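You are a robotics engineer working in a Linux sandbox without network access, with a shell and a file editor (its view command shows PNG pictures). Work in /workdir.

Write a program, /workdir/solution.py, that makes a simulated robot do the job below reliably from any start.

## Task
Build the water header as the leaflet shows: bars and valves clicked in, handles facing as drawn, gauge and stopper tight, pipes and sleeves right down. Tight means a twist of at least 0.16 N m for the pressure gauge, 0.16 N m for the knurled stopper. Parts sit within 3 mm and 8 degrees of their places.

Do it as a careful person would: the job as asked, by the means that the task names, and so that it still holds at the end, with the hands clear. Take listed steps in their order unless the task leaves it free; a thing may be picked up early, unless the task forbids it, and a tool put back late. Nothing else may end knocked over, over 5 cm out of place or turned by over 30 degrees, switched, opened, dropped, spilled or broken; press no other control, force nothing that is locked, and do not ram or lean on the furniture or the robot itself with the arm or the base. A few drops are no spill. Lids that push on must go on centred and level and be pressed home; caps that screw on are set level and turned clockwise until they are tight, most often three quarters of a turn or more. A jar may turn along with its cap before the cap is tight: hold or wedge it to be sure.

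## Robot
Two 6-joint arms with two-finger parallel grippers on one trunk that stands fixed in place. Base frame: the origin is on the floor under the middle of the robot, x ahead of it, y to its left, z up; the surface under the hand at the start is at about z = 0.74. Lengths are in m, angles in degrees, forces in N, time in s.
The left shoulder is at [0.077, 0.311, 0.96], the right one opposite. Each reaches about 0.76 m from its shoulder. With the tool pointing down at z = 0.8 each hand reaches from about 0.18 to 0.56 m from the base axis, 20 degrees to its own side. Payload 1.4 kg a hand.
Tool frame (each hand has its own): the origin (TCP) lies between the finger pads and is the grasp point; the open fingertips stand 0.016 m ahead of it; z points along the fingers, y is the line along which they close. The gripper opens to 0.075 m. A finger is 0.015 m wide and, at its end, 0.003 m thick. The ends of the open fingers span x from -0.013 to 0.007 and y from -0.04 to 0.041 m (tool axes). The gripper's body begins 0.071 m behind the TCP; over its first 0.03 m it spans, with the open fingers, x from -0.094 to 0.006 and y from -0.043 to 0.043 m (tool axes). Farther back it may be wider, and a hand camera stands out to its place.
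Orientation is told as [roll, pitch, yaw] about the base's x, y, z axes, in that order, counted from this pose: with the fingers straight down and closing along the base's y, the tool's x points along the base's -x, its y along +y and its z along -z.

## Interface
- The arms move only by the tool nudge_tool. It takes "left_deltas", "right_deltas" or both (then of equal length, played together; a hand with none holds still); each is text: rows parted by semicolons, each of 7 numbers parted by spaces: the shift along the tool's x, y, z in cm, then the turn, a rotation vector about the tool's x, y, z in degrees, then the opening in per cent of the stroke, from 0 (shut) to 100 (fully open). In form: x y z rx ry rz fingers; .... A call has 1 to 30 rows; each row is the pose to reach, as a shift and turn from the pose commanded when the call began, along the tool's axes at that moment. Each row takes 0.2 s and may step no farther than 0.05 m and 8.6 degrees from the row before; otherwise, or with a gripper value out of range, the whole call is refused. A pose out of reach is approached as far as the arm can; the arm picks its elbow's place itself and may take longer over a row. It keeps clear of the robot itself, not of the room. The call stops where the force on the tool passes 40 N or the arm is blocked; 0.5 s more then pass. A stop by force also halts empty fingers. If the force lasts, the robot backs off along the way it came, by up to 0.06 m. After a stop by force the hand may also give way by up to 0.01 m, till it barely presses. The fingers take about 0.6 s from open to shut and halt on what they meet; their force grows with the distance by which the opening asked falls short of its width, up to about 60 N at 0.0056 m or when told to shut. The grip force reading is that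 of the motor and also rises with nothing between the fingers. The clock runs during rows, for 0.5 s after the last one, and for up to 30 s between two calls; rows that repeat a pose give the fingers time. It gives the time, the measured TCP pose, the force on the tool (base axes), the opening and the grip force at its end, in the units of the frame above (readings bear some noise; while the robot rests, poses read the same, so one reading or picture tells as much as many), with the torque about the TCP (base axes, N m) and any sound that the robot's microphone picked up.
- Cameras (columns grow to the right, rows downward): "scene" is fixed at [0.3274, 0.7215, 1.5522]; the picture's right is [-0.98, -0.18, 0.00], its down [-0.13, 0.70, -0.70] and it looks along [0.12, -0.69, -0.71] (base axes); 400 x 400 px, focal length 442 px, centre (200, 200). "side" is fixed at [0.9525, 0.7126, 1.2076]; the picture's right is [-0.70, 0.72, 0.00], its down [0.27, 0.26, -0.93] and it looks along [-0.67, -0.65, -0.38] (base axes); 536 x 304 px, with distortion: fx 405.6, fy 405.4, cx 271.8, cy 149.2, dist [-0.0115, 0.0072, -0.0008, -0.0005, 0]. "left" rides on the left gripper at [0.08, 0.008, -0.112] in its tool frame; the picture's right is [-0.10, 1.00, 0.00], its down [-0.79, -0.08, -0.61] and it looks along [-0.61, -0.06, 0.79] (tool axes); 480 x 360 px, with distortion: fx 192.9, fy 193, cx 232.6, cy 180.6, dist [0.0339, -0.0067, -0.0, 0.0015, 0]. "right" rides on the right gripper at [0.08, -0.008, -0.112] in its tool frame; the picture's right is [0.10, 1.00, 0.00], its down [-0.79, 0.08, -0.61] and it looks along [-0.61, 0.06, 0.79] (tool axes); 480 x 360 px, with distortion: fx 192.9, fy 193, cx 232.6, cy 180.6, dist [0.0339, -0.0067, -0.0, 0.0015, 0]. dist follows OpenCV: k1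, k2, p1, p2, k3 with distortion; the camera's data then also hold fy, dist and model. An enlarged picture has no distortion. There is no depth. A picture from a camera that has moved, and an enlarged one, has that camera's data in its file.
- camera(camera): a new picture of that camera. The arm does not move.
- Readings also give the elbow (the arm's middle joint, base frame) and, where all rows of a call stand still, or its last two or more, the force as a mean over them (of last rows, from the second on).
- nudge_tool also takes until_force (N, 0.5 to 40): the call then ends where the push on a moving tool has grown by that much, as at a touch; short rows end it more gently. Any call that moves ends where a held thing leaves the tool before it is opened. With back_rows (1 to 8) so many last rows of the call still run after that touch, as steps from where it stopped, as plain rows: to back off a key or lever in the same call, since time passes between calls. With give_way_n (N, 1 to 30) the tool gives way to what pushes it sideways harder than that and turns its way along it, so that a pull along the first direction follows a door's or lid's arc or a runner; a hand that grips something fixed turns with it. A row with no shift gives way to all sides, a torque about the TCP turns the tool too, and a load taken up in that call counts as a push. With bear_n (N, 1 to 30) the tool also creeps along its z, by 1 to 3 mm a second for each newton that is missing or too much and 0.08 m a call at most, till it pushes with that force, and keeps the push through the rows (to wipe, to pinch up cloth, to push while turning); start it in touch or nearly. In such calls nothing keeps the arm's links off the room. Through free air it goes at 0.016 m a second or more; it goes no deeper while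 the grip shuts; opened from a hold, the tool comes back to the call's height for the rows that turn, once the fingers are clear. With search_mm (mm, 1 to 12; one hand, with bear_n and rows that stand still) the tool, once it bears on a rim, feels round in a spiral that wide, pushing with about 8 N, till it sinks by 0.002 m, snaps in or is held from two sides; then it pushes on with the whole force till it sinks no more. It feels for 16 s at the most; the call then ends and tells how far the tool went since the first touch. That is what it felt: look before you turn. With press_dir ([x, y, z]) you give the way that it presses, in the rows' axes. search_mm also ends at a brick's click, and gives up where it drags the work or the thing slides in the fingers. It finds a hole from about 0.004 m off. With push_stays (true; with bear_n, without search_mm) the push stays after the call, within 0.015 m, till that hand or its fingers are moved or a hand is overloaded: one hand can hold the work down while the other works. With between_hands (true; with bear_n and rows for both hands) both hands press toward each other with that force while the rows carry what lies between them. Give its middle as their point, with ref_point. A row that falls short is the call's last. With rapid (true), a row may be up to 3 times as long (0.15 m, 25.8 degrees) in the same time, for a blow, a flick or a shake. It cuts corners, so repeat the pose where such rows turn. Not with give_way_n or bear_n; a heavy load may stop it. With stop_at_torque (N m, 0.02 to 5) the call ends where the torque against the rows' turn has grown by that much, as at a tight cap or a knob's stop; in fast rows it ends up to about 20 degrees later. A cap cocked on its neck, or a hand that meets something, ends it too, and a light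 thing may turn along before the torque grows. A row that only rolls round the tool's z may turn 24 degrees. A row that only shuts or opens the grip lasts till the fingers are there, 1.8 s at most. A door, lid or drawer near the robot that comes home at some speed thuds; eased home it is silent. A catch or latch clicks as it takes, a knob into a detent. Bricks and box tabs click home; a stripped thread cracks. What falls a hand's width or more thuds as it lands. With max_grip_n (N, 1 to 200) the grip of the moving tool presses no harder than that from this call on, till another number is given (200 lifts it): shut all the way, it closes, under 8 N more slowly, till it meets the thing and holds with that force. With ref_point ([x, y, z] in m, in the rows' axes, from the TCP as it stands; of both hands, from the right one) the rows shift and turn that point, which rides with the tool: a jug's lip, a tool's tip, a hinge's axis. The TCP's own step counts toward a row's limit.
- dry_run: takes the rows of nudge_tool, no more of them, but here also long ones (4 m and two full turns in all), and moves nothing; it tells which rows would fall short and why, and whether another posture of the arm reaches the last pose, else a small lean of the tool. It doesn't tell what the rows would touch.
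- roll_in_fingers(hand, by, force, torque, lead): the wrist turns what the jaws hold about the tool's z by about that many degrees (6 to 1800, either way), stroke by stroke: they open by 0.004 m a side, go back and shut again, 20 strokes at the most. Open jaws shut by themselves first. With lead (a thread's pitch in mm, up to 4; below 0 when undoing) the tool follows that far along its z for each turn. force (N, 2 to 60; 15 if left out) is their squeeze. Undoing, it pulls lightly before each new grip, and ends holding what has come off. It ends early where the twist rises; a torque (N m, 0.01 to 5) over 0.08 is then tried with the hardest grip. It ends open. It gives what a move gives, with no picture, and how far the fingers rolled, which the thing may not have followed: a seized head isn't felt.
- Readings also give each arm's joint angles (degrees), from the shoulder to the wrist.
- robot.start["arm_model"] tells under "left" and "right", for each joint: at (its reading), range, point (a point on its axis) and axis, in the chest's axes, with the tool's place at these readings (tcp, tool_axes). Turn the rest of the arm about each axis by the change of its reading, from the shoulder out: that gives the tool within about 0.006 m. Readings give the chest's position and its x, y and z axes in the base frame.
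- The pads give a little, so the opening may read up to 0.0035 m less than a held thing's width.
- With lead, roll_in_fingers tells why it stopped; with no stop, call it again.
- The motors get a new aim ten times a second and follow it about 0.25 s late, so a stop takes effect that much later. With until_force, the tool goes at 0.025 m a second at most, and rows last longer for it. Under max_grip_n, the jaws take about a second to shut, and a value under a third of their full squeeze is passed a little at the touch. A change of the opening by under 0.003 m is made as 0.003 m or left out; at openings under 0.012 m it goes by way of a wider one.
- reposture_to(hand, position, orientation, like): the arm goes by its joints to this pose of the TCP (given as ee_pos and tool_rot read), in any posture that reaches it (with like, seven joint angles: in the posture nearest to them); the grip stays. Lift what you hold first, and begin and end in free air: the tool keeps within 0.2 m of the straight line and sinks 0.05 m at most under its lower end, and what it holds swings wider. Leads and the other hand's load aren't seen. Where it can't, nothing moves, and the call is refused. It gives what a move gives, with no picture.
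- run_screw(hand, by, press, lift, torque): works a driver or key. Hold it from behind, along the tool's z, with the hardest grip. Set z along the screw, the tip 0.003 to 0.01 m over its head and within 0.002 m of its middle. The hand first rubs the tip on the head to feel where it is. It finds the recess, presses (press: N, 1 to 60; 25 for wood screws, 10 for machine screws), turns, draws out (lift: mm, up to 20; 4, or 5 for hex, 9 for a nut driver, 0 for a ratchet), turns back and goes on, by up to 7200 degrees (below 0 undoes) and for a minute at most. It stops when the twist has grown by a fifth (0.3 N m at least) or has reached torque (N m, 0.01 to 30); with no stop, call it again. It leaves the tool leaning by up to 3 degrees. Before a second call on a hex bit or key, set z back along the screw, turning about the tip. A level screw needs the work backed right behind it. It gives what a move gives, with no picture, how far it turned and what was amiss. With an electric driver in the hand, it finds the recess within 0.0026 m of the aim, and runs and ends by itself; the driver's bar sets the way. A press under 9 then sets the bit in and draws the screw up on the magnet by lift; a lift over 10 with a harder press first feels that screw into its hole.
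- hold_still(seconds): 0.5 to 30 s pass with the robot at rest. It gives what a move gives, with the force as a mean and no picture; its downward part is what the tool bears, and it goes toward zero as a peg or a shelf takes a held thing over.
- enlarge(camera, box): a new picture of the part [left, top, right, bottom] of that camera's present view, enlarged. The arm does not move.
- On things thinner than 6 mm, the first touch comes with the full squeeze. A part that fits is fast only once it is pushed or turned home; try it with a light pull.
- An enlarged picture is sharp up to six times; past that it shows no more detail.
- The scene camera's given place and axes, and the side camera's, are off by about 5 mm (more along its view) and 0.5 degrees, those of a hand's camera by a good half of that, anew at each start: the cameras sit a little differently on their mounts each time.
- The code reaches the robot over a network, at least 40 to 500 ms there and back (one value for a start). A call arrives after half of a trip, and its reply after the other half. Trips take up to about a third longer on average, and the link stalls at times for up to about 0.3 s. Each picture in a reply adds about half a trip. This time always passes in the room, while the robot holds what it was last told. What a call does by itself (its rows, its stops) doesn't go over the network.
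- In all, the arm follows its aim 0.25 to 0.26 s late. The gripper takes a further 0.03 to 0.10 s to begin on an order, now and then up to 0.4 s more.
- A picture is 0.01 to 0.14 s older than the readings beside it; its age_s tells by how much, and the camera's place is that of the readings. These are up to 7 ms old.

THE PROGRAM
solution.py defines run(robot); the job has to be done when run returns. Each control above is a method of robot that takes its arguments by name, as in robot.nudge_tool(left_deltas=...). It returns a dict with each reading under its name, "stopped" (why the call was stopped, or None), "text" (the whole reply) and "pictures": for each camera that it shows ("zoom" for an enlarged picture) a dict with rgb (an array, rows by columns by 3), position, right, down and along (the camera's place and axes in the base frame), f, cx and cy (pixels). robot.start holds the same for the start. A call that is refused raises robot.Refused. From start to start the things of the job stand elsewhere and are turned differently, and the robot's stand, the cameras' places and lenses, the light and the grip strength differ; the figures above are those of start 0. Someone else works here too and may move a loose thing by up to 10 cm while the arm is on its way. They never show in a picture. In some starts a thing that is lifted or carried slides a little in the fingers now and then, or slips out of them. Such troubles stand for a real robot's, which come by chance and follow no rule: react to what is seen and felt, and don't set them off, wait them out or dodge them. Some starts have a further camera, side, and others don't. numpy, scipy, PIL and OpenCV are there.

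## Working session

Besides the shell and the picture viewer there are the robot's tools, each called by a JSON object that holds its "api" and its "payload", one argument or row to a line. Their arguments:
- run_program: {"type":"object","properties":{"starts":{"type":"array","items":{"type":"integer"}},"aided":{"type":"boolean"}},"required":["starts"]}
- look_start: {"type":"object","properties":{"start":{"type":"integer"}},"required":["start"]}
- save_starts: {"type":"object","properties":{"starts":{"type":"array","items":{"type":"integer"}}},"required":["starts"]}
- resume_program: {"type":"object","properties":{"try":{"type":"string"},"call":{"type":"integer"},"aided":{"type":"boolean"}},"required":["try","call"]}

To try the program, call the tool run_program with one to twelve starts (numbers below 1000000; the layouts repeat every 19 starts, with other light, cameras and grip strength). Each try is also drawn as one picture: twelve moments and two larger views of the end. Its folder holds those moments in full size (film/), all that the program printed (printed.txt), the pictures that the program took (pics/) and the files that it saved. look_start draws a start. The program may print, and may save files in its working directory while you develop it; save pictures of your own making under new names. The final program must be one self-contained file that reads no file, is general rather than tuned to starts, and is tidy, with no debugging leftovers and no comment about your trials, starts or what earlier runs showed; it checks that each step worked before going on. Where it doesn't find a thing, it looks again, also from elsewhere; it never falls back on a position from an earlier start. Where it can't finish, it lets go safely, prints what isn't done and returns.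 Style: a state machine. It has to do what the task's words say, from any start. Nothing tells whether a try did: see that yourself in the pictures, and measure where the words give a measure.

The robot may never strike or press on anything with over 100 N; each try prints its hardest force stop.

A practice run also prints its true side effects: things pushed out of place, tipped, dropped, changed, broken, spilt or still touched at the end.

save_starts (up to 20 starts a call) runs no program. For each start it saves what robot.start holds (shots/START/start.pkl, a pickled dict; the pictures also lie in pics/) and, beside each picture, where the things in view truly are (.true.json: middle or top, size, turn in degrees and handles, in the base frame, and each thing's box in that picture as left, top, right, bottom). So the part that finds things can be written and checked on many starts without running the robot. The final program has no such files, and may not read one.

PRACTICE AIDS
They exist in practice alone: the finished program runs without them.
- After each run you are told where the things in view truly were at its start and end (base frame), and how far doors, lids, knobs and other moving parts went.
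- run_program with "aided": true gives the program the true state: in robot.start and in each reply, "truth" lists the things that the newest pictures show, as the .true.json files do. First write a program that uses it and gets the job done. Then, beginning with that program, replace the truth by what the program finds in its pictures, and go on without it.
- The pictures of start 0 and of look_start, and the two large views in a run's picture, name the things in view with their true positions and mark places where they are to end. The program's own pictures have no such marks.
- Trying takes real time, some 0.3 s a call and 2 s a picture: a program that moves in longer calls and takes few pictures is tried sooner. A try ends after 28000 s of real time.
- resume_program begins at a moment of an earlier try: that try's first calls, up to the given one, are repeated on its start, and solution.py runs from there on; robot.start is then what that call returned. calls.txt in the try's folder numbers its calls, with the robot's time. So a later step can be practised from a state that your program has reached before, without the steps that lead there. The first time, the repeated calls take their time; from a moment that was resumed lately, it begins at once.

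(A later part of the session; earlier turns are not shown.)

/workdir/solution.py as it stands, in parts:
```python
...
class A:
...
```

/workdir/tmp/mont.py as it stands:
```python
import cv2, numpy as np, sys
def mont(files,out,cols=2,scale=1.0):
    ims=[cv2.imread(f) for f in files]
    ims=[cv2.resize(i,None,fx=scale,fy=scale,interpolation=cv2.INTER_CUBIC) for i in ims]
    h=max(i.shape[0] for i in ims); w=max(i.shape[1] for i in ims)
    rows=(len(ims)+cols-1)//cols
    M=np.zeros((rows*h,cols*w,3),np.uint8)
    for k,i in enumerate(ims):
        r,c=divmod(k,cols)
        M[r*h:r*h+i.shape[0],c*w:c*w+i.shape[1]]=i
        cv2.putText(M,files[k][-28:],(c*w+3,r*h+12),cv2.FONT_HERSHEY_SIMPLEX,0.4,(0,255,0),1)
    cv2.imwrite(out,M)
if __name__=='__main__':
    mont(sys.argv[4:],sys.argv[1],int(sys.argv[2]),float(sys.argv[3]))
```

View /workdir/tmp/m.png

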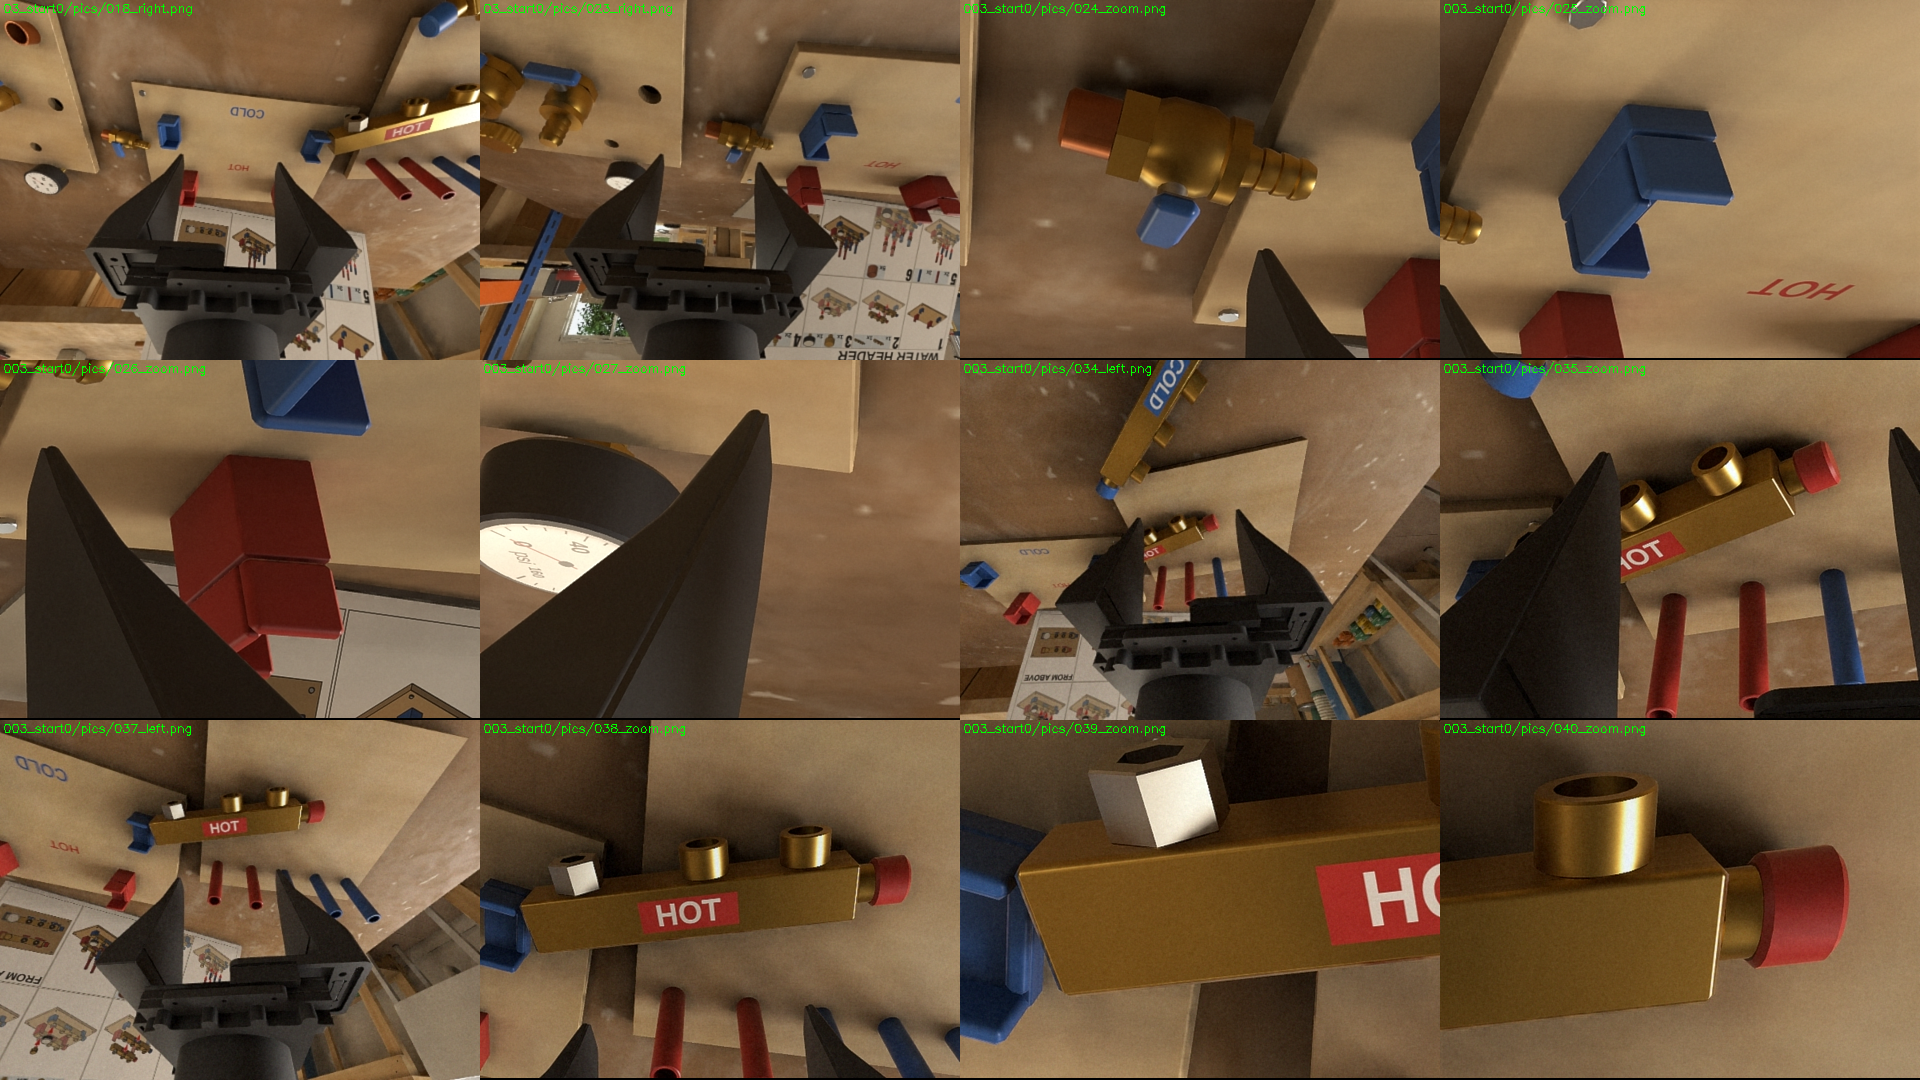

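```bash
cd /workdir
python3 - <<'E'
import pickle, numpy as np
np.set_printoptions(precision=4,suppress=True,linewidth=160)
for s in range(19):
    d=pickle.load(open(f'shots/{s}/start.pkl','rb'))
    out=[]
    for h in ('left','right'):
        m=d['arm_model'][h]; P=np.array(m['point']); A=np.array(m['axis']); T=np.array(m['tool_axes']); tcp=np.array(m['tcp'])
        n=A[1]
        # intersection of axes 6 and 7
        M=np.c_[A[5],-A[6]]; t=np.linalg.lstsq(M,P[6]-P[5],rcond=None)[0]; W=P[5]+t[0]*A[5]; W2=P[6]+t[1]*A[6]
        if s<4: print(h,P[0],np.linalg.norm((P[1]-P[0])[:2]).round(4),np.linalg.norm(P[3]-P[1]).round(4),np.linalg.norm(P[4]-P[3]).round(4),np.linalg.norm(W-P[4]).round(4),((W-P[4])@A[5]).round(4),'gap',np.linalg.norm(W-W2).round(4),'off',((W-P[0])@n).round(4),'W in tool',T@(W-tcp),T.T@(W-tcp),T@A[6])
    p=d['pictures']
    print(s,d['chest position'],d['left_ee_pos'],d['left_tool_rot'],d['right_ee_pos'],[ (c,p[c]['f'],p[c]['rgb'].shape[1]) for c in p],p['scene']['position'])
E
```

```text
left [ 0.06    0.3    -0.0409] 0.02 0.264 0.2522 0.0739 0.0 gap 0.0 off -0.0 W in tool [-0.044   0.     -0.1664] [-0.0441  0.     -0.1664] [-0. -0. -1.]
right [ 0.06   -0.3    -0.0409] 0.02 0.264 0.2523 0.0741 -0.0001 gap 0.0 off 0.0 W in tool [-0.0441 -0.     -0.1663] [-0.05   -0.     -0.1646] [-0.     -0.      0.9999]
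0 [0.0, -0.0, 0.9599] [0.2625, 0.4633, 1.0177] [0.4, 0.0, 0.6] [0.2629, -0.4604, 0.9772] [('scene', 441.6, 400), ('right', 192.9, 480), ('left', 192.9, 480), ('side', 405.6, 536)] [0.3274 0.7215 1.5522]
left [ 0.06    0.3    -0.0409] 0.02 0.264 0.2522 0.074 0.0001 gap 0.0 off 0.0 W in tool [-0.044   0.     -0.1663] [-0.0471 -0.     -0.1655] [-0.     -0.     -0.9999]
right [ 0.06   -0.3    -0.0409] 0.02 0.264 0.2522 0.074 -0.0 gap 0.0001 off -0.0001 W in tool [-0.044  -0.     -0.1663] [-0.0479 -0.     -0.1652] [ 0.     -0.0001  1.    ]
1 [0.0002, -0.0, 0.9599] [0.2393, 0.4885, 0.9751] [0.4, 0.5, 0.6] [0.2819, -0.4339, 0.9746] [('scene', 340.7, 400), ('right', 192.9, 480), ('left', 192.9, 480), ('side', 401.3, 536)] [ 1.163  -0.0898  1.6299]
left [ 0.06    0.3    -0.0409] 0.02 0.264 0.2522 0.0739 0.0 gap 0.0 off 0.0 W in tool [-0.044  -0.     -0.1663] [-0.0445 -0.     -0.1662] [ 0.0001 -0.     -1.    ]
right [ 0.06   -0.3    -0.0409] 0.02 0.264 0.2523 0.0741 0.0 gap 0.0001 off 0.0001 W in tool [-0.044   0.0001 -0.1662] [-0.0479  0.0001 -0.1652] [-0.      0.      0.9999]
2 [0.0001, -0.0001, 0.9599] [0.2614, 0.4695, 0.9753] [0.2, 0.1, 0.9] [0.2673, -0.459, 0.9761] [('scene', 443.7, 400), ('right', 192.9, 480), ('left', 192.9, 480), ('side', 405.6, 536)] [0.2131 0.657  1.601 ]
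left [ 0.06    0.3    -0.0409] 0.02 0.264 0.2522 0.074 0.0 gap 0.0001 off 0.0 W in tool [-0.044   0.0001 -0.1663] [-0.0412  0.0001 -0.167 ] [-0.      0.     -0.9999]
right [ 0.06   -0.3    -0.0409] 0.02 0.264 0.2523 0.074 0.0 gap 0.0 off -0.0 W in tool [-0.044  -0.0001 -0.1663] [-0.0489 -0.     -0.1649] [-0. -0.  1.]
3 [-0.0001, 0.0, 0.96] [0.3337, 0.2152, 0.9792] [0.4, -0.5, -0.4] [0.2885, -0.4215, 0.9765] [('scene', 549.5, 400), ('right', 192.9, 480), ('left', 192.9, 480), ('side', 405.6, 536)] [-0.3985  0.7514  2.2078]
4 [-0.0001, -0.0001, 0.9601] [0.2312, 0.4987, 0.9788] [0.4, 0.8, 0.7] [0.2849, -0.4235, 1.0033] [('scene', 491.9, 400), ('right', 192.9, 480), ('left', 192.9, 480), ('side', 356.3, 536)] [-0.0356  0.7593  1.9471]
5 [-0.0001, -0.0, 0.96] [0.2379, 0.4824, 1.0185] [0.3, -0.3, 0.5] [0.2821, -0.4369, 0.9769] [('scene', 331.3, 400), ('right', 192.9, 480), ('left', 192.9, 480), ('side', 393.4, 536)] [ 1.2825 -0.3154  1.4556]
6 [-0.0, 0.0001, 0.9601] [0.3137, 0.2426, 0.9792] [0.2, -0.3, -0.5] [0.2852, -0.4241, 0.9763] [('scene', 363.6, 400), ('right', 192.9, 480), ('left', 192.9, 480), ('side', 405.6, 536)] [ 1.0668 -0.4029  1.5983]
7 [0.0, 0.0001, 0.96] [0.3189, 0.2375, 0.9779] [0.7, -0.3, -0.4] [0.2812, -0.4343, 0.9751] [('scene', 536.9, 400), ('right', 192.9, 480), ('left', 192.9, 480), ('side', 405.6, 536)] [1.0793 0.9094 1.6843]
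8 [0.0, 0.0002, 0.96] [0.3059, 0.2516, 1.0155] [0.0, 0.0, -0.5] [0.294, -0.4155, 0.9762] [('scene', 533.0, 400), ('right', 192.9, 480), ('left', 192.9, 480), ('side', 405.6, 536)] [-0.0185  0.652   2.0125]
9 [0.0001, -0.0001, 0.9601] [0.2912, 0.2691, 1.0055] [0.3, -0.2, -0.5] [0.2987, -0.4021, 0.9754] [('scene', 318.6, 400), ('right', 192.9, 480), ('left', 192.9, 480), ('side', 405.6, 536)] [-0.0069  0.4383  1.6989]
10 [-0.0, -0.0002, 0.96] [0.3068, 0.1263, 0.9798] [-0.9, 0.1, -0.8] [0.2551, -0.4705, 0.9761] [('scene', 549.5, 400), ('right', 192.9, 480), ('left', 192.9, 480), ('side', 404.3, 536)] [-0.0968  0.9164  2.2263]
11 [0.0002, 0.0001, 0.96] [0.3072, 0.2493, 0.9787] [-0.1, -0.1, -0.5] [0.2972, -0.4036, 0.9742] [('scene', 549.5, 400), ('right', 192.9, 480), ('left', 192.9, 480), ('side', 351.5, 536)] [-0.1749 -0.7792  1.7222]
12 [-0.0001, 0.0001, 0.96] [0.2495, 0.4794, 0.975] [-0.1, 0.2, 0.6] [0.2772, -0.4451, 0.9768] [('scene', 371.5, 400), ('right', 192.9, 480), ('left', 192.9, 480), ('side', 405.6, 536)] [ 1.0889 -0.3955  1.6326]
13 [0.0001, -0.0, 0.96] [0.2307, 0.4958, 0.9756] [0.6, 0.6, 0.7] [0.2878, -0.4246, 0.9989] [('scene', 397.1, 400), ('right', 192.9, 480), ('left', 192.9, 480), ('side', 350.9, 536)] [0.2753 0.6264 1.7021]
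14 [-0.0, 0.0, 0.96] [0.2707, 0.4498, 1.0119] [0.4, 0.7, 0.8] [0.2539, -0.0963, 1.0278] [('scene', 478.3, 400), ('right', 192.9, 480), ('left', 192.9, 480), ('side', 362.4, 536)] [0.4786 0.7813 1.4333]
15 [-0.0001, 0.0001, 0.96] [0.336, 0.2098, 0.9788] [0.0, -0.1, -0.4] [0.3123, -0.1124, 0.9799] [('scene', 549.5, 400), ('right', 192.9, 480), ('left', 192.9, 480), ('side', 405.6, 536)] [-0.0302 -1.2246  1.1921]
16 [0.0001, -0.0, 0.9601] [0.2926, 0.2681, 0.9783] [0.4, -0.3, -0.6] [0.2937, -0.4051, 0.9772] [('scene', 543.0, 400), ('right', 192.9, 480), ('left', 192.9, 480), ('side', 405.6, 536)] [0.1044 0.7618 2.0191]
17 [-0.0001, 0.0001, 0.96] [0.214, 0.5056, 0.9781] [0.6, 0.1, 0.8] [0.294, -0.4074, 0.9766] [('scene', 392.8, 400), ('right', 192.9, 480), ('left', 192.9, 480), ('side', 389.3, 536)] [0.2084 0.617  1.7191]
18 [-0.0002, 0.0, 0.9601] [0.239, 0.4895, 0.9757] [0.6, 0.5, 0.8] [0.2797, -0.433, 0.9752] [('scene', 549.5, 400), ('right', 192.9, 480), ('left', 192.9, 480), ('side', 356.1, 536)] [-0.1746  1.0001  2.1985]
```

{"api": "save_starts", "payload": {
  "starts": [19,20,38]
}}

```text
shots/19: start.pkl, pics/000_scene.true.json, pics/000_right.true.json, pics/000_left.true.json, pics/000_side.true.json
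shots/20: start.pkl, pics/000_scene.true.json, pics/000_right.true.json, pics/000_left.true.json, pics/000_side.true.json
shots/38: start.pkl, pics/000_scene.true.json, pics/000_right.true.json, pics/000_left.true.json, pics/000_side.true.json
```

```bash
cd /workdir; python3 - <<'E'
import json,pickle
for s in (0,19,38,1,20):
    t=json.load(open(f'shots/{s}/pics/000_scene.true.json'))['things']
    d=pickle.load(open(f'shots/{s}/start.pkl','rb')); p=d['pictures']
    print(s,[(th['centre'],th['yaw'],th['tilt']) for th in (t[0],t[1],t[10],t[11],t[14])],[ (c,p[c]['f'],p[c]['cx']) for c in p],p['scene']['position'],d['left_ee_pos'])
E
python3 tmp/mont.py tmp/m.png 4 1.0 shots/{1,3,5,6,7,8,11,12,13,14,15,16}/pics/000_right.png
```

```text
0 [([0.454, 0.39, 0.796], -82.0, 0), ([0.349, -0.457, 0.764], -96.0, 0), ([0.235, 0.232, 0.763], 138.0, 86), ([0.488, -0.188, 0.76], -3.0, 81), ([0.404, 0.194, 0.77], -66.0, 90)] [('scene', 441.6, 200.0), ('right', 192.9, 232.6), ('left', 192.9, 232.6), ('side', 405.6, 271.8)] [0.3274 0.7215 1.5522] [0.2625, 0.4633, 1.0177]
19 [([0.454, 0.39, 0.796], -82.0, 0), ([0.349, -0.457, 0.764], -96.0, 0), ([0.235, 0.232, 0.763], 138.0, 86), ([0.488, -0.188, 0.76], -3.0, 81), ([0.404, 0.194, 0.77], -66.0, 90)] [('scene', 549.5, 200.0), ('right', 192.9, 232.6), ('left', 192.9, 232.6), ('side', 405.6, 271.8)] [-0.1048  0.621   1.9625] [0.2906, 0.1636, 1.0026]
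38 [([0.454, 0.39, 0.796], -82.0, 0), ([0.349, -0.457, 0.764], -96.0, 0), ([0.235, 0.232, 0.763], 138.0, 86), ([0.488, -0.188, 0.76], -3.0, 81), ([0.404, 0.194, 0.77], -66.0, 90)] [('scene', 549.5, 200.0), ('right', 192.9, 232.6), ('left', 192.9, 232.6), ('side', 405.6, 271.8)] [-0.3565 -1.0679  2.1205] [0.2624, 0.4632, 1.0231]
1 [([0.575, 0.45, 0.796], -90.0, 0), ([0.444, -0.407, 0.749], -28.0, 90), ([0.352, 0.253, 0.754], 113.0, 90), ([0.494, -0.17, 0.778], -90.0, 0), ([0.497, 0.174, 0.768], 105.0, 90)] [('scene', 340.7, 200.0), ('right', 192.9, 232.6), ('left', 192.9, 232.6), ('side', 401.3, 271.8)] [ 1.163  -0.0898  1.6299] [0.2393, 0.4885, 0.9751]
20 [([0.575, 0.45, 0.796], -90.0, 0), ([0.444, -0.407, 0.749], -28.0, 90), ([0.352, 0.253, 0.754], 113.0, 90), ([0.494, -0.17, 0.778], -90.0, 0), ([0.497, 0.174, 0.768], 105.0, 90)] [('scene', 341.2, 200.0), ('right', 192.9, 232.6), ('left', 192.9, 232.6), ('side', 405.6, 271.8)] [ 1.0083 -0.5655  1.5178] [0.2395, 0.4889, 0.9747]
```

View /workdir/tmp/m.png

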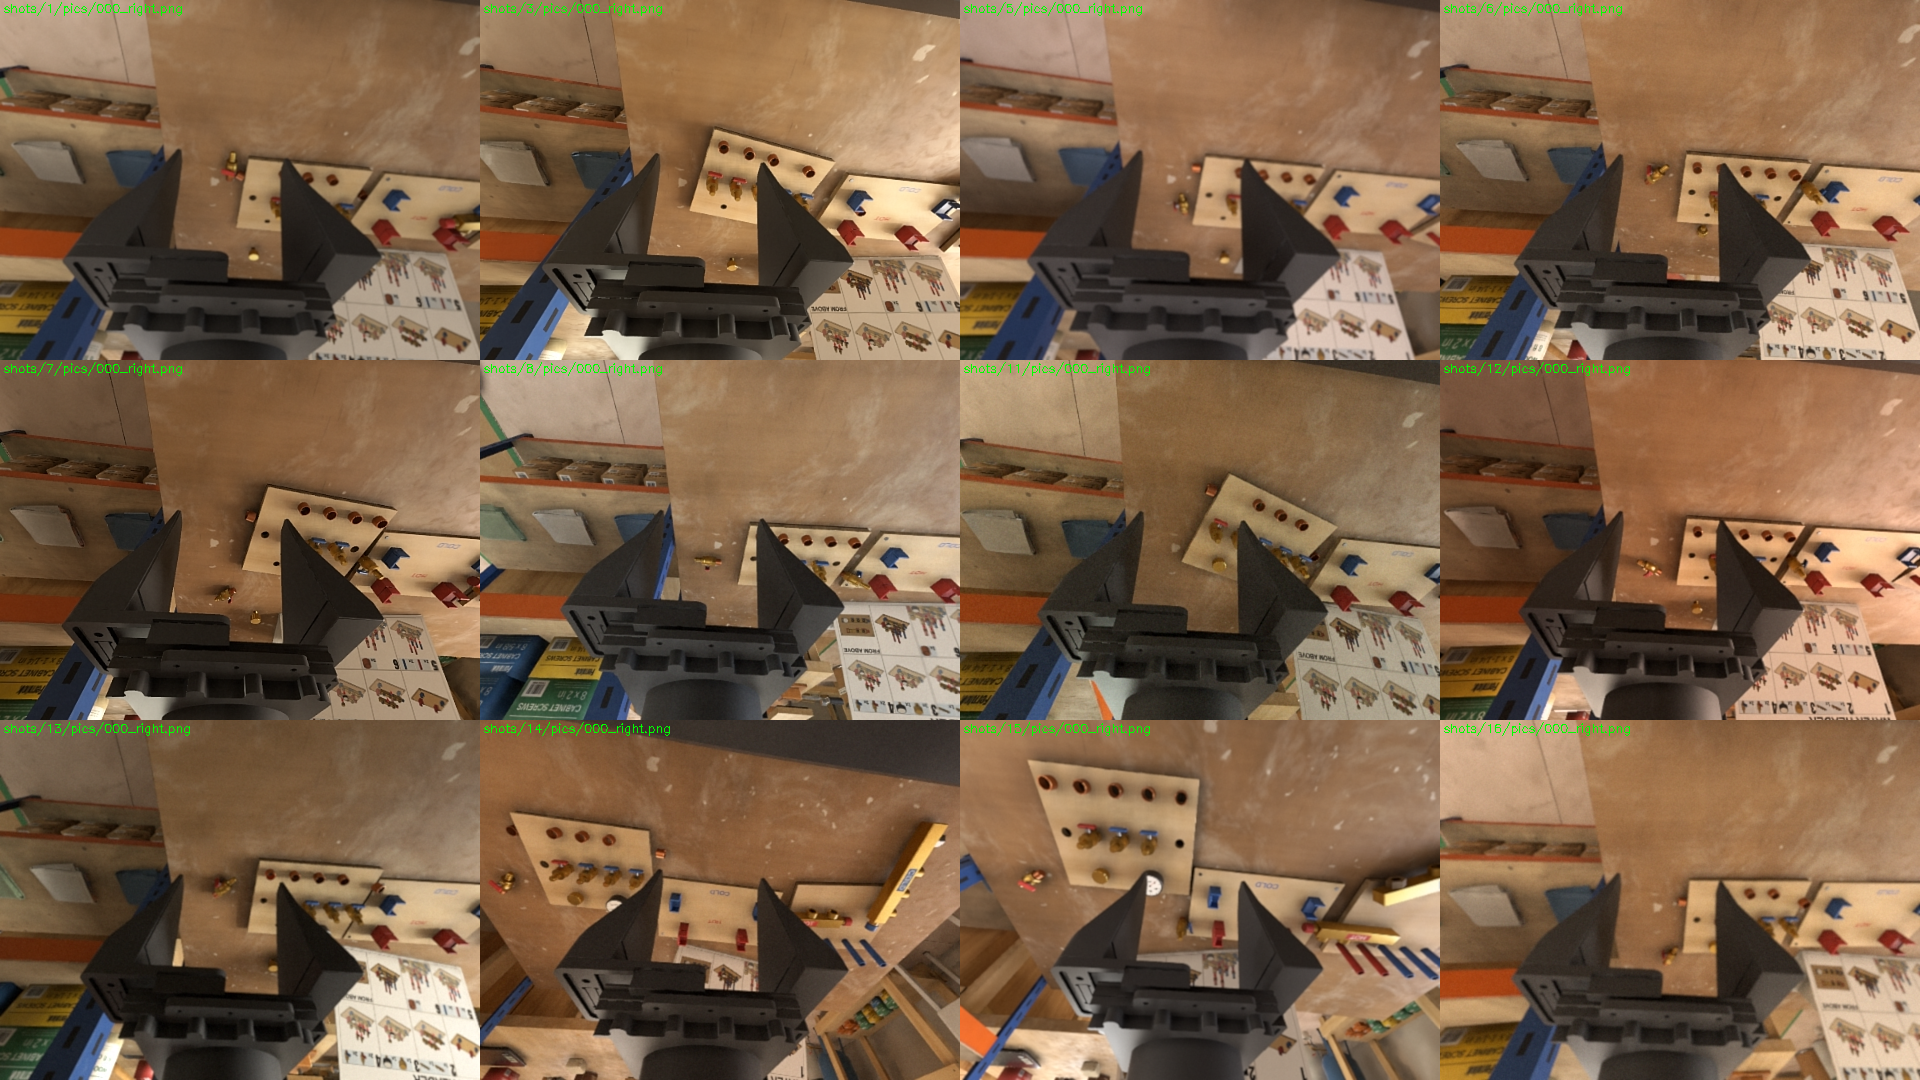

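```bash
cd /workdir; mkdir -p src exp; cat > exp/base0.py <<'E'
import numpy as np, pickle, json, time, cv2, os
from scipy.spatial.transform import Rotation as Rot
D=np.pi/180
R0=np.diag([-1.,1,-1])
def rpy(r): return Rot.from_euler('xyz',r,degrees=True).as_matrix()@R0
def rx(a): c,s=np.cos(a),np.sin(a); return np.array([[1,0,0],[0,c,-s],[0,s,c]])
def ry(a): c,s=np.cos(a),np.sin(a); return np.array([[c,0,s],[0,1,0],[-s,0,c]])
def rz(a): c,s=np.cos(a),np.sin(a); return np.array([[c,-s,0],[s,c,0],[0,0,1]])
def pose(p,R): T=np.eye(4); T[:3,:3]=R; T[:3,3]=p; return T
BASE={'left':np.array([.06,.3,.96]),'right':np.array([.06,-.3,.96])}
L1,L2,L3,BEND=.264,.25224,.074,np.arctan2(.06,.245)
TOOL=np.array([.044,0,.1663])
LO=np.array([-148,-88,2,-88,-88,-118])*D; HI=np.array([148,118,175,88,88,118])*D
def fk(h,q):
    Rz=rz(q[0]); a=[q[1],q[1]+q[2]-BEND,q[1]+q[2]+q[3]]
    W=BASE[h]+Rz@np.array([.02+L1*np.sin(a[0])+L2*np.sin(a[1])+L3*np.sin(a[2]),0,L1*np.cos(a[0])+L2*np.cos(a[1])+L3*np.cos(a[2])])
    R=Rz@ry(a[2])@rx(q[4])@rz(q[5])
    return pose(W+R@TOOL,R)
def ik(h,T):
    W=T[:3,3]-T[:3,:3]@TOOL-BASE[h]; a=np.arctan2(W[1],W[0]); M=rz(-a)@T[:3,:3]
    s=np.arcsin(-M[1,2]); p=np.arctan2(M[0,2],M[2,2])%(2*np.pi); r=np.arctan2(M[1,0],M[1,1])
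    x=np.hypot(W[0],W[1])-.02-L3*np.sin(p); z=W[2]-L3*np.cos(p)
    c=(x*x+z*z-L1*L1-L2*L2)/(2*L1*L2)
    if abs(c)>.985: return None
    e=np.arccos(c); q1=np.arctan2(x,z)-np.arctan2(L2*np.sin(e),L1+L2*np.cos(e))
    q=np.array([a,q1,e+BEND,p-q1-e-BEND,s,r])
    return q if (q>LO+2*D).all() and (q<HI-2*D).all() else None
class A:
    def __init__(s,robot):
        s.r=robot; s.last=robot.start; s.log=[]
        s.cmd={h:s.meas(h) for h in('left','right')}; s.g={'left':100,'right':100}
    def meas(s,h): return pose(s.last[h+'_ee_pos'],rpy(s.last[h+'_tool_rot']))
    def play(s,paths,g=None,**kw):
        n=max(len(p) for p in paths.values()); args={}
        for h,p in paths.items():
            if g is not None: s.g[h]=g
            p=p+[p[-1]]*(n-len(p)); rows=[]
            for T in p:
                d=np.linalg.inv(s.cmd[h])@T
                rows.append('%.3f %.3f %.3f %.3f %.3f %.3f %.1f'%(*(d[:3,3]*100),*Rot.from_matrix(d[:3,:3]).as_rotvec(degrees=True),s.g[h]))
            args[h+'_deltas']=';'.join(rows); s.cmd[h]=p[-1]
        t=time.time()
        s.last=s.r.nudge_tool(**args,**kw)
        s.log.append(('move',dict(s.cmd),{k:v for k,v in s.last.items() if k not in('pictures',)},time.time()-t))
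        if s.last['stopped']: print('STOPPED',s.last['stopped'])
    def jpath(s,h,T,hold=1):
        q0=ik(h,s.cmd[h]); q1=ik(h,T)
        if q1 is None: print('unreachable',h,T[:3,3]); return [s.cmd[h]]
        for n in range(1,30):
            P=[fk(h,q0+(q1-q0)*k/n) for k in range(n+1)]
            if all(np.linalg.norm(a[:3,3]-b[:3,3])<.048 and Rot.from_matrix(a[:3,:3].T@b[:3,:3]).magnitude()<8.4*D for a,b in zip(P,P[1:])): break
        return P[1:]+[P[-1]]*hold
    def go(s,g=None,**t): s.play({h:s.jpath(h,T) for h,T in t.items()},g)
    def pic(s,cam,box=None):
        t=time.time()
        r=s.r.camera(camera=cam) if box is None else s.r.enlarge(camera=cam,box=[int(b) for b in box])
        p=list(r['pictures'].values())[0]
        s.log.append(('pic',cam,box,{k:v for k,v in p.items() if k!='rgb'},{k:v for k,v in s.last.items() if k not in('pictures','text','arm_model')},time.time()-t))
        return p
    def save(s): pickle.dump(s.log,open('log.pkl','wb'))
def aim(h,p,tilt,dyaw=0,roll=0):
    az=np.arctan2(p[1]-BASE[h][1],p[0]-BASE[h][0])+dyaw*D
    return pose(p,rz(az)@ry(-tilt*D)@R0@rz(roll*D))
E
cat exp/base0.py - > solution.py <<'E'
def run(robot):
    a=A(robot); t=time.time()
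    print(os.getcwd(), time.ctime())
    for (x,y,z,tilt,dy) in [(.36,.42,.97,0,-15),(.52,.42,.97,15,-10),(.36,.20,.97,0,15),(.52,.20,.97,15,10)]:
        a.go(left=aim('left',[x,y,z],tilt,dy),right=aim('right',[x+.04,-y,z],tilt+5,-dy))
        for h in ('left','right'):
            a.pic(h); a.pic(h,[100,0,366,200])
    a.go(left=aim('left',[.3,.4,1.0],10),right=aim('right',[.52,-.02,.93],25,-20))
    a.pic('right'); a.pic('right',[100,0,366,200])
    a.go(right=aim('right',[.3,-.4,1.0],10))
    a.go(left=aim('left',[.52,.02,.93],25,20))
    a.pic('left'); a.pic('left',[100,0,366,200])
    a.save()
    print(time.time()-t,time.ctime())
E
python3 - <<'E'
exec(open('/workdir/exp/base0.py').read())
d=pickle.load(open('/workdir/shots/3/start.pkl','rb'))
for h in('left','right'):
    T=pose(d[h+'_ee_pos'],rpy(d[h+'_tool_rot'])); print(ik(h,T)/D,d[h+'_joint angles'],np.abs(fk(h,ik(h,T))-T).max())
print(ik('right',pose([0.5492, -0.0058, 1.0223],rpy([0.0, -48.5, 0.5])))/D,[36.7, 42.1, 0.0, 47.0, 48.5, 116.2, 25.8])
for (x,y,z,tilt,dy) in [(.36,.42,.97,0,-15),(.52,.42,.97,15,-10),(.36,.20,.97,0,15),(.52,.20,.97,15,10)]:
    print(ik('left',aim('left',[x,y,z],tilt,dy)),ik('right',aim('right',[x+.04,-y,z],tilt+5,-dy)))
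print(ik('right',aim('right',[.52,-.02,.93],25,-20)),ik('left',aim('left',[.3,.4,1.0],10)))
E
```

```text
[-15.25701786  12.03908381  91.3404343   76.23975955  -0.5148304
 -14.85705271] [15.2, 12.0, 0.0, 91.4, 76.2, 90.5, 14.8] 3.3306690738754696e-16
[-23.86204552   6.34896111  98.82420802  75.48456127   0.49739219
 -23.06058684] [-23.8, 6.4, 0.0, 98.8, 75.5, 90.5, -23.0] 2.220446049250313e-16
[36.68432148 42.20741078 46.72207488 48.69677467 26.24255161 25.85882659] [36.7, 42.1, 0.0, 47.0, 48.5, 116.2, 25.8]
[ 0.34936845  0.36231197  1.43502145  1.34425924 -0.          0.23066146] [-0.31976952  0.43325361  1.32365575  1.29995314 -0.02091132 -0.24138982]
[0.25538018 0.83397789 0.6701781  1.3794478  0.04500906 0.16889141] None
[-0.29001565  0.33450222  1.47276822  1.33432222 -0.         -0.23006448] [0.26621451 0.40715742 1.36090718 1.28879137 0.02088476 0.24107704]
[-0.21426043  0.79626752  0.73788141  1.34945494 -0.04500956 -0.1688933 ] None
[0.56717785 0.94375903 0.65845496 1.12920033 0.15320914 0.33752546] [ 3.94791120e-01 -3.71448567e-02  1.76686231e+00  1.23734227e+00
  1.14653101e-17  5.25340924e-17]
```

```bash
cd /workdir; sed -i 's/\[x+.04,-y,z\],tilt+5,-dy/[x+.04,-y,z-.01],tilt*1.5+5,-dy/' solution.py; python3 - <<'E'
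exec(open('/workdir/exp/base0.py').read())
for (x,y,z,tilt,dy) in [(.52,.42,.97,15,-10),(.52,.20,.97,15,10)]:
    print(ik('right',aim('right',[x+.04,-y,z-.01],tilt*1.5+5,-dy)))
E
```

```text
[-0.24929013  0.71725172  0.95547929  0.99616138 -0.08653237 -0.16742435]
[0.21126562 0.69320786 0.99597255 0.97972163 0.08658924 0.16753598]
```

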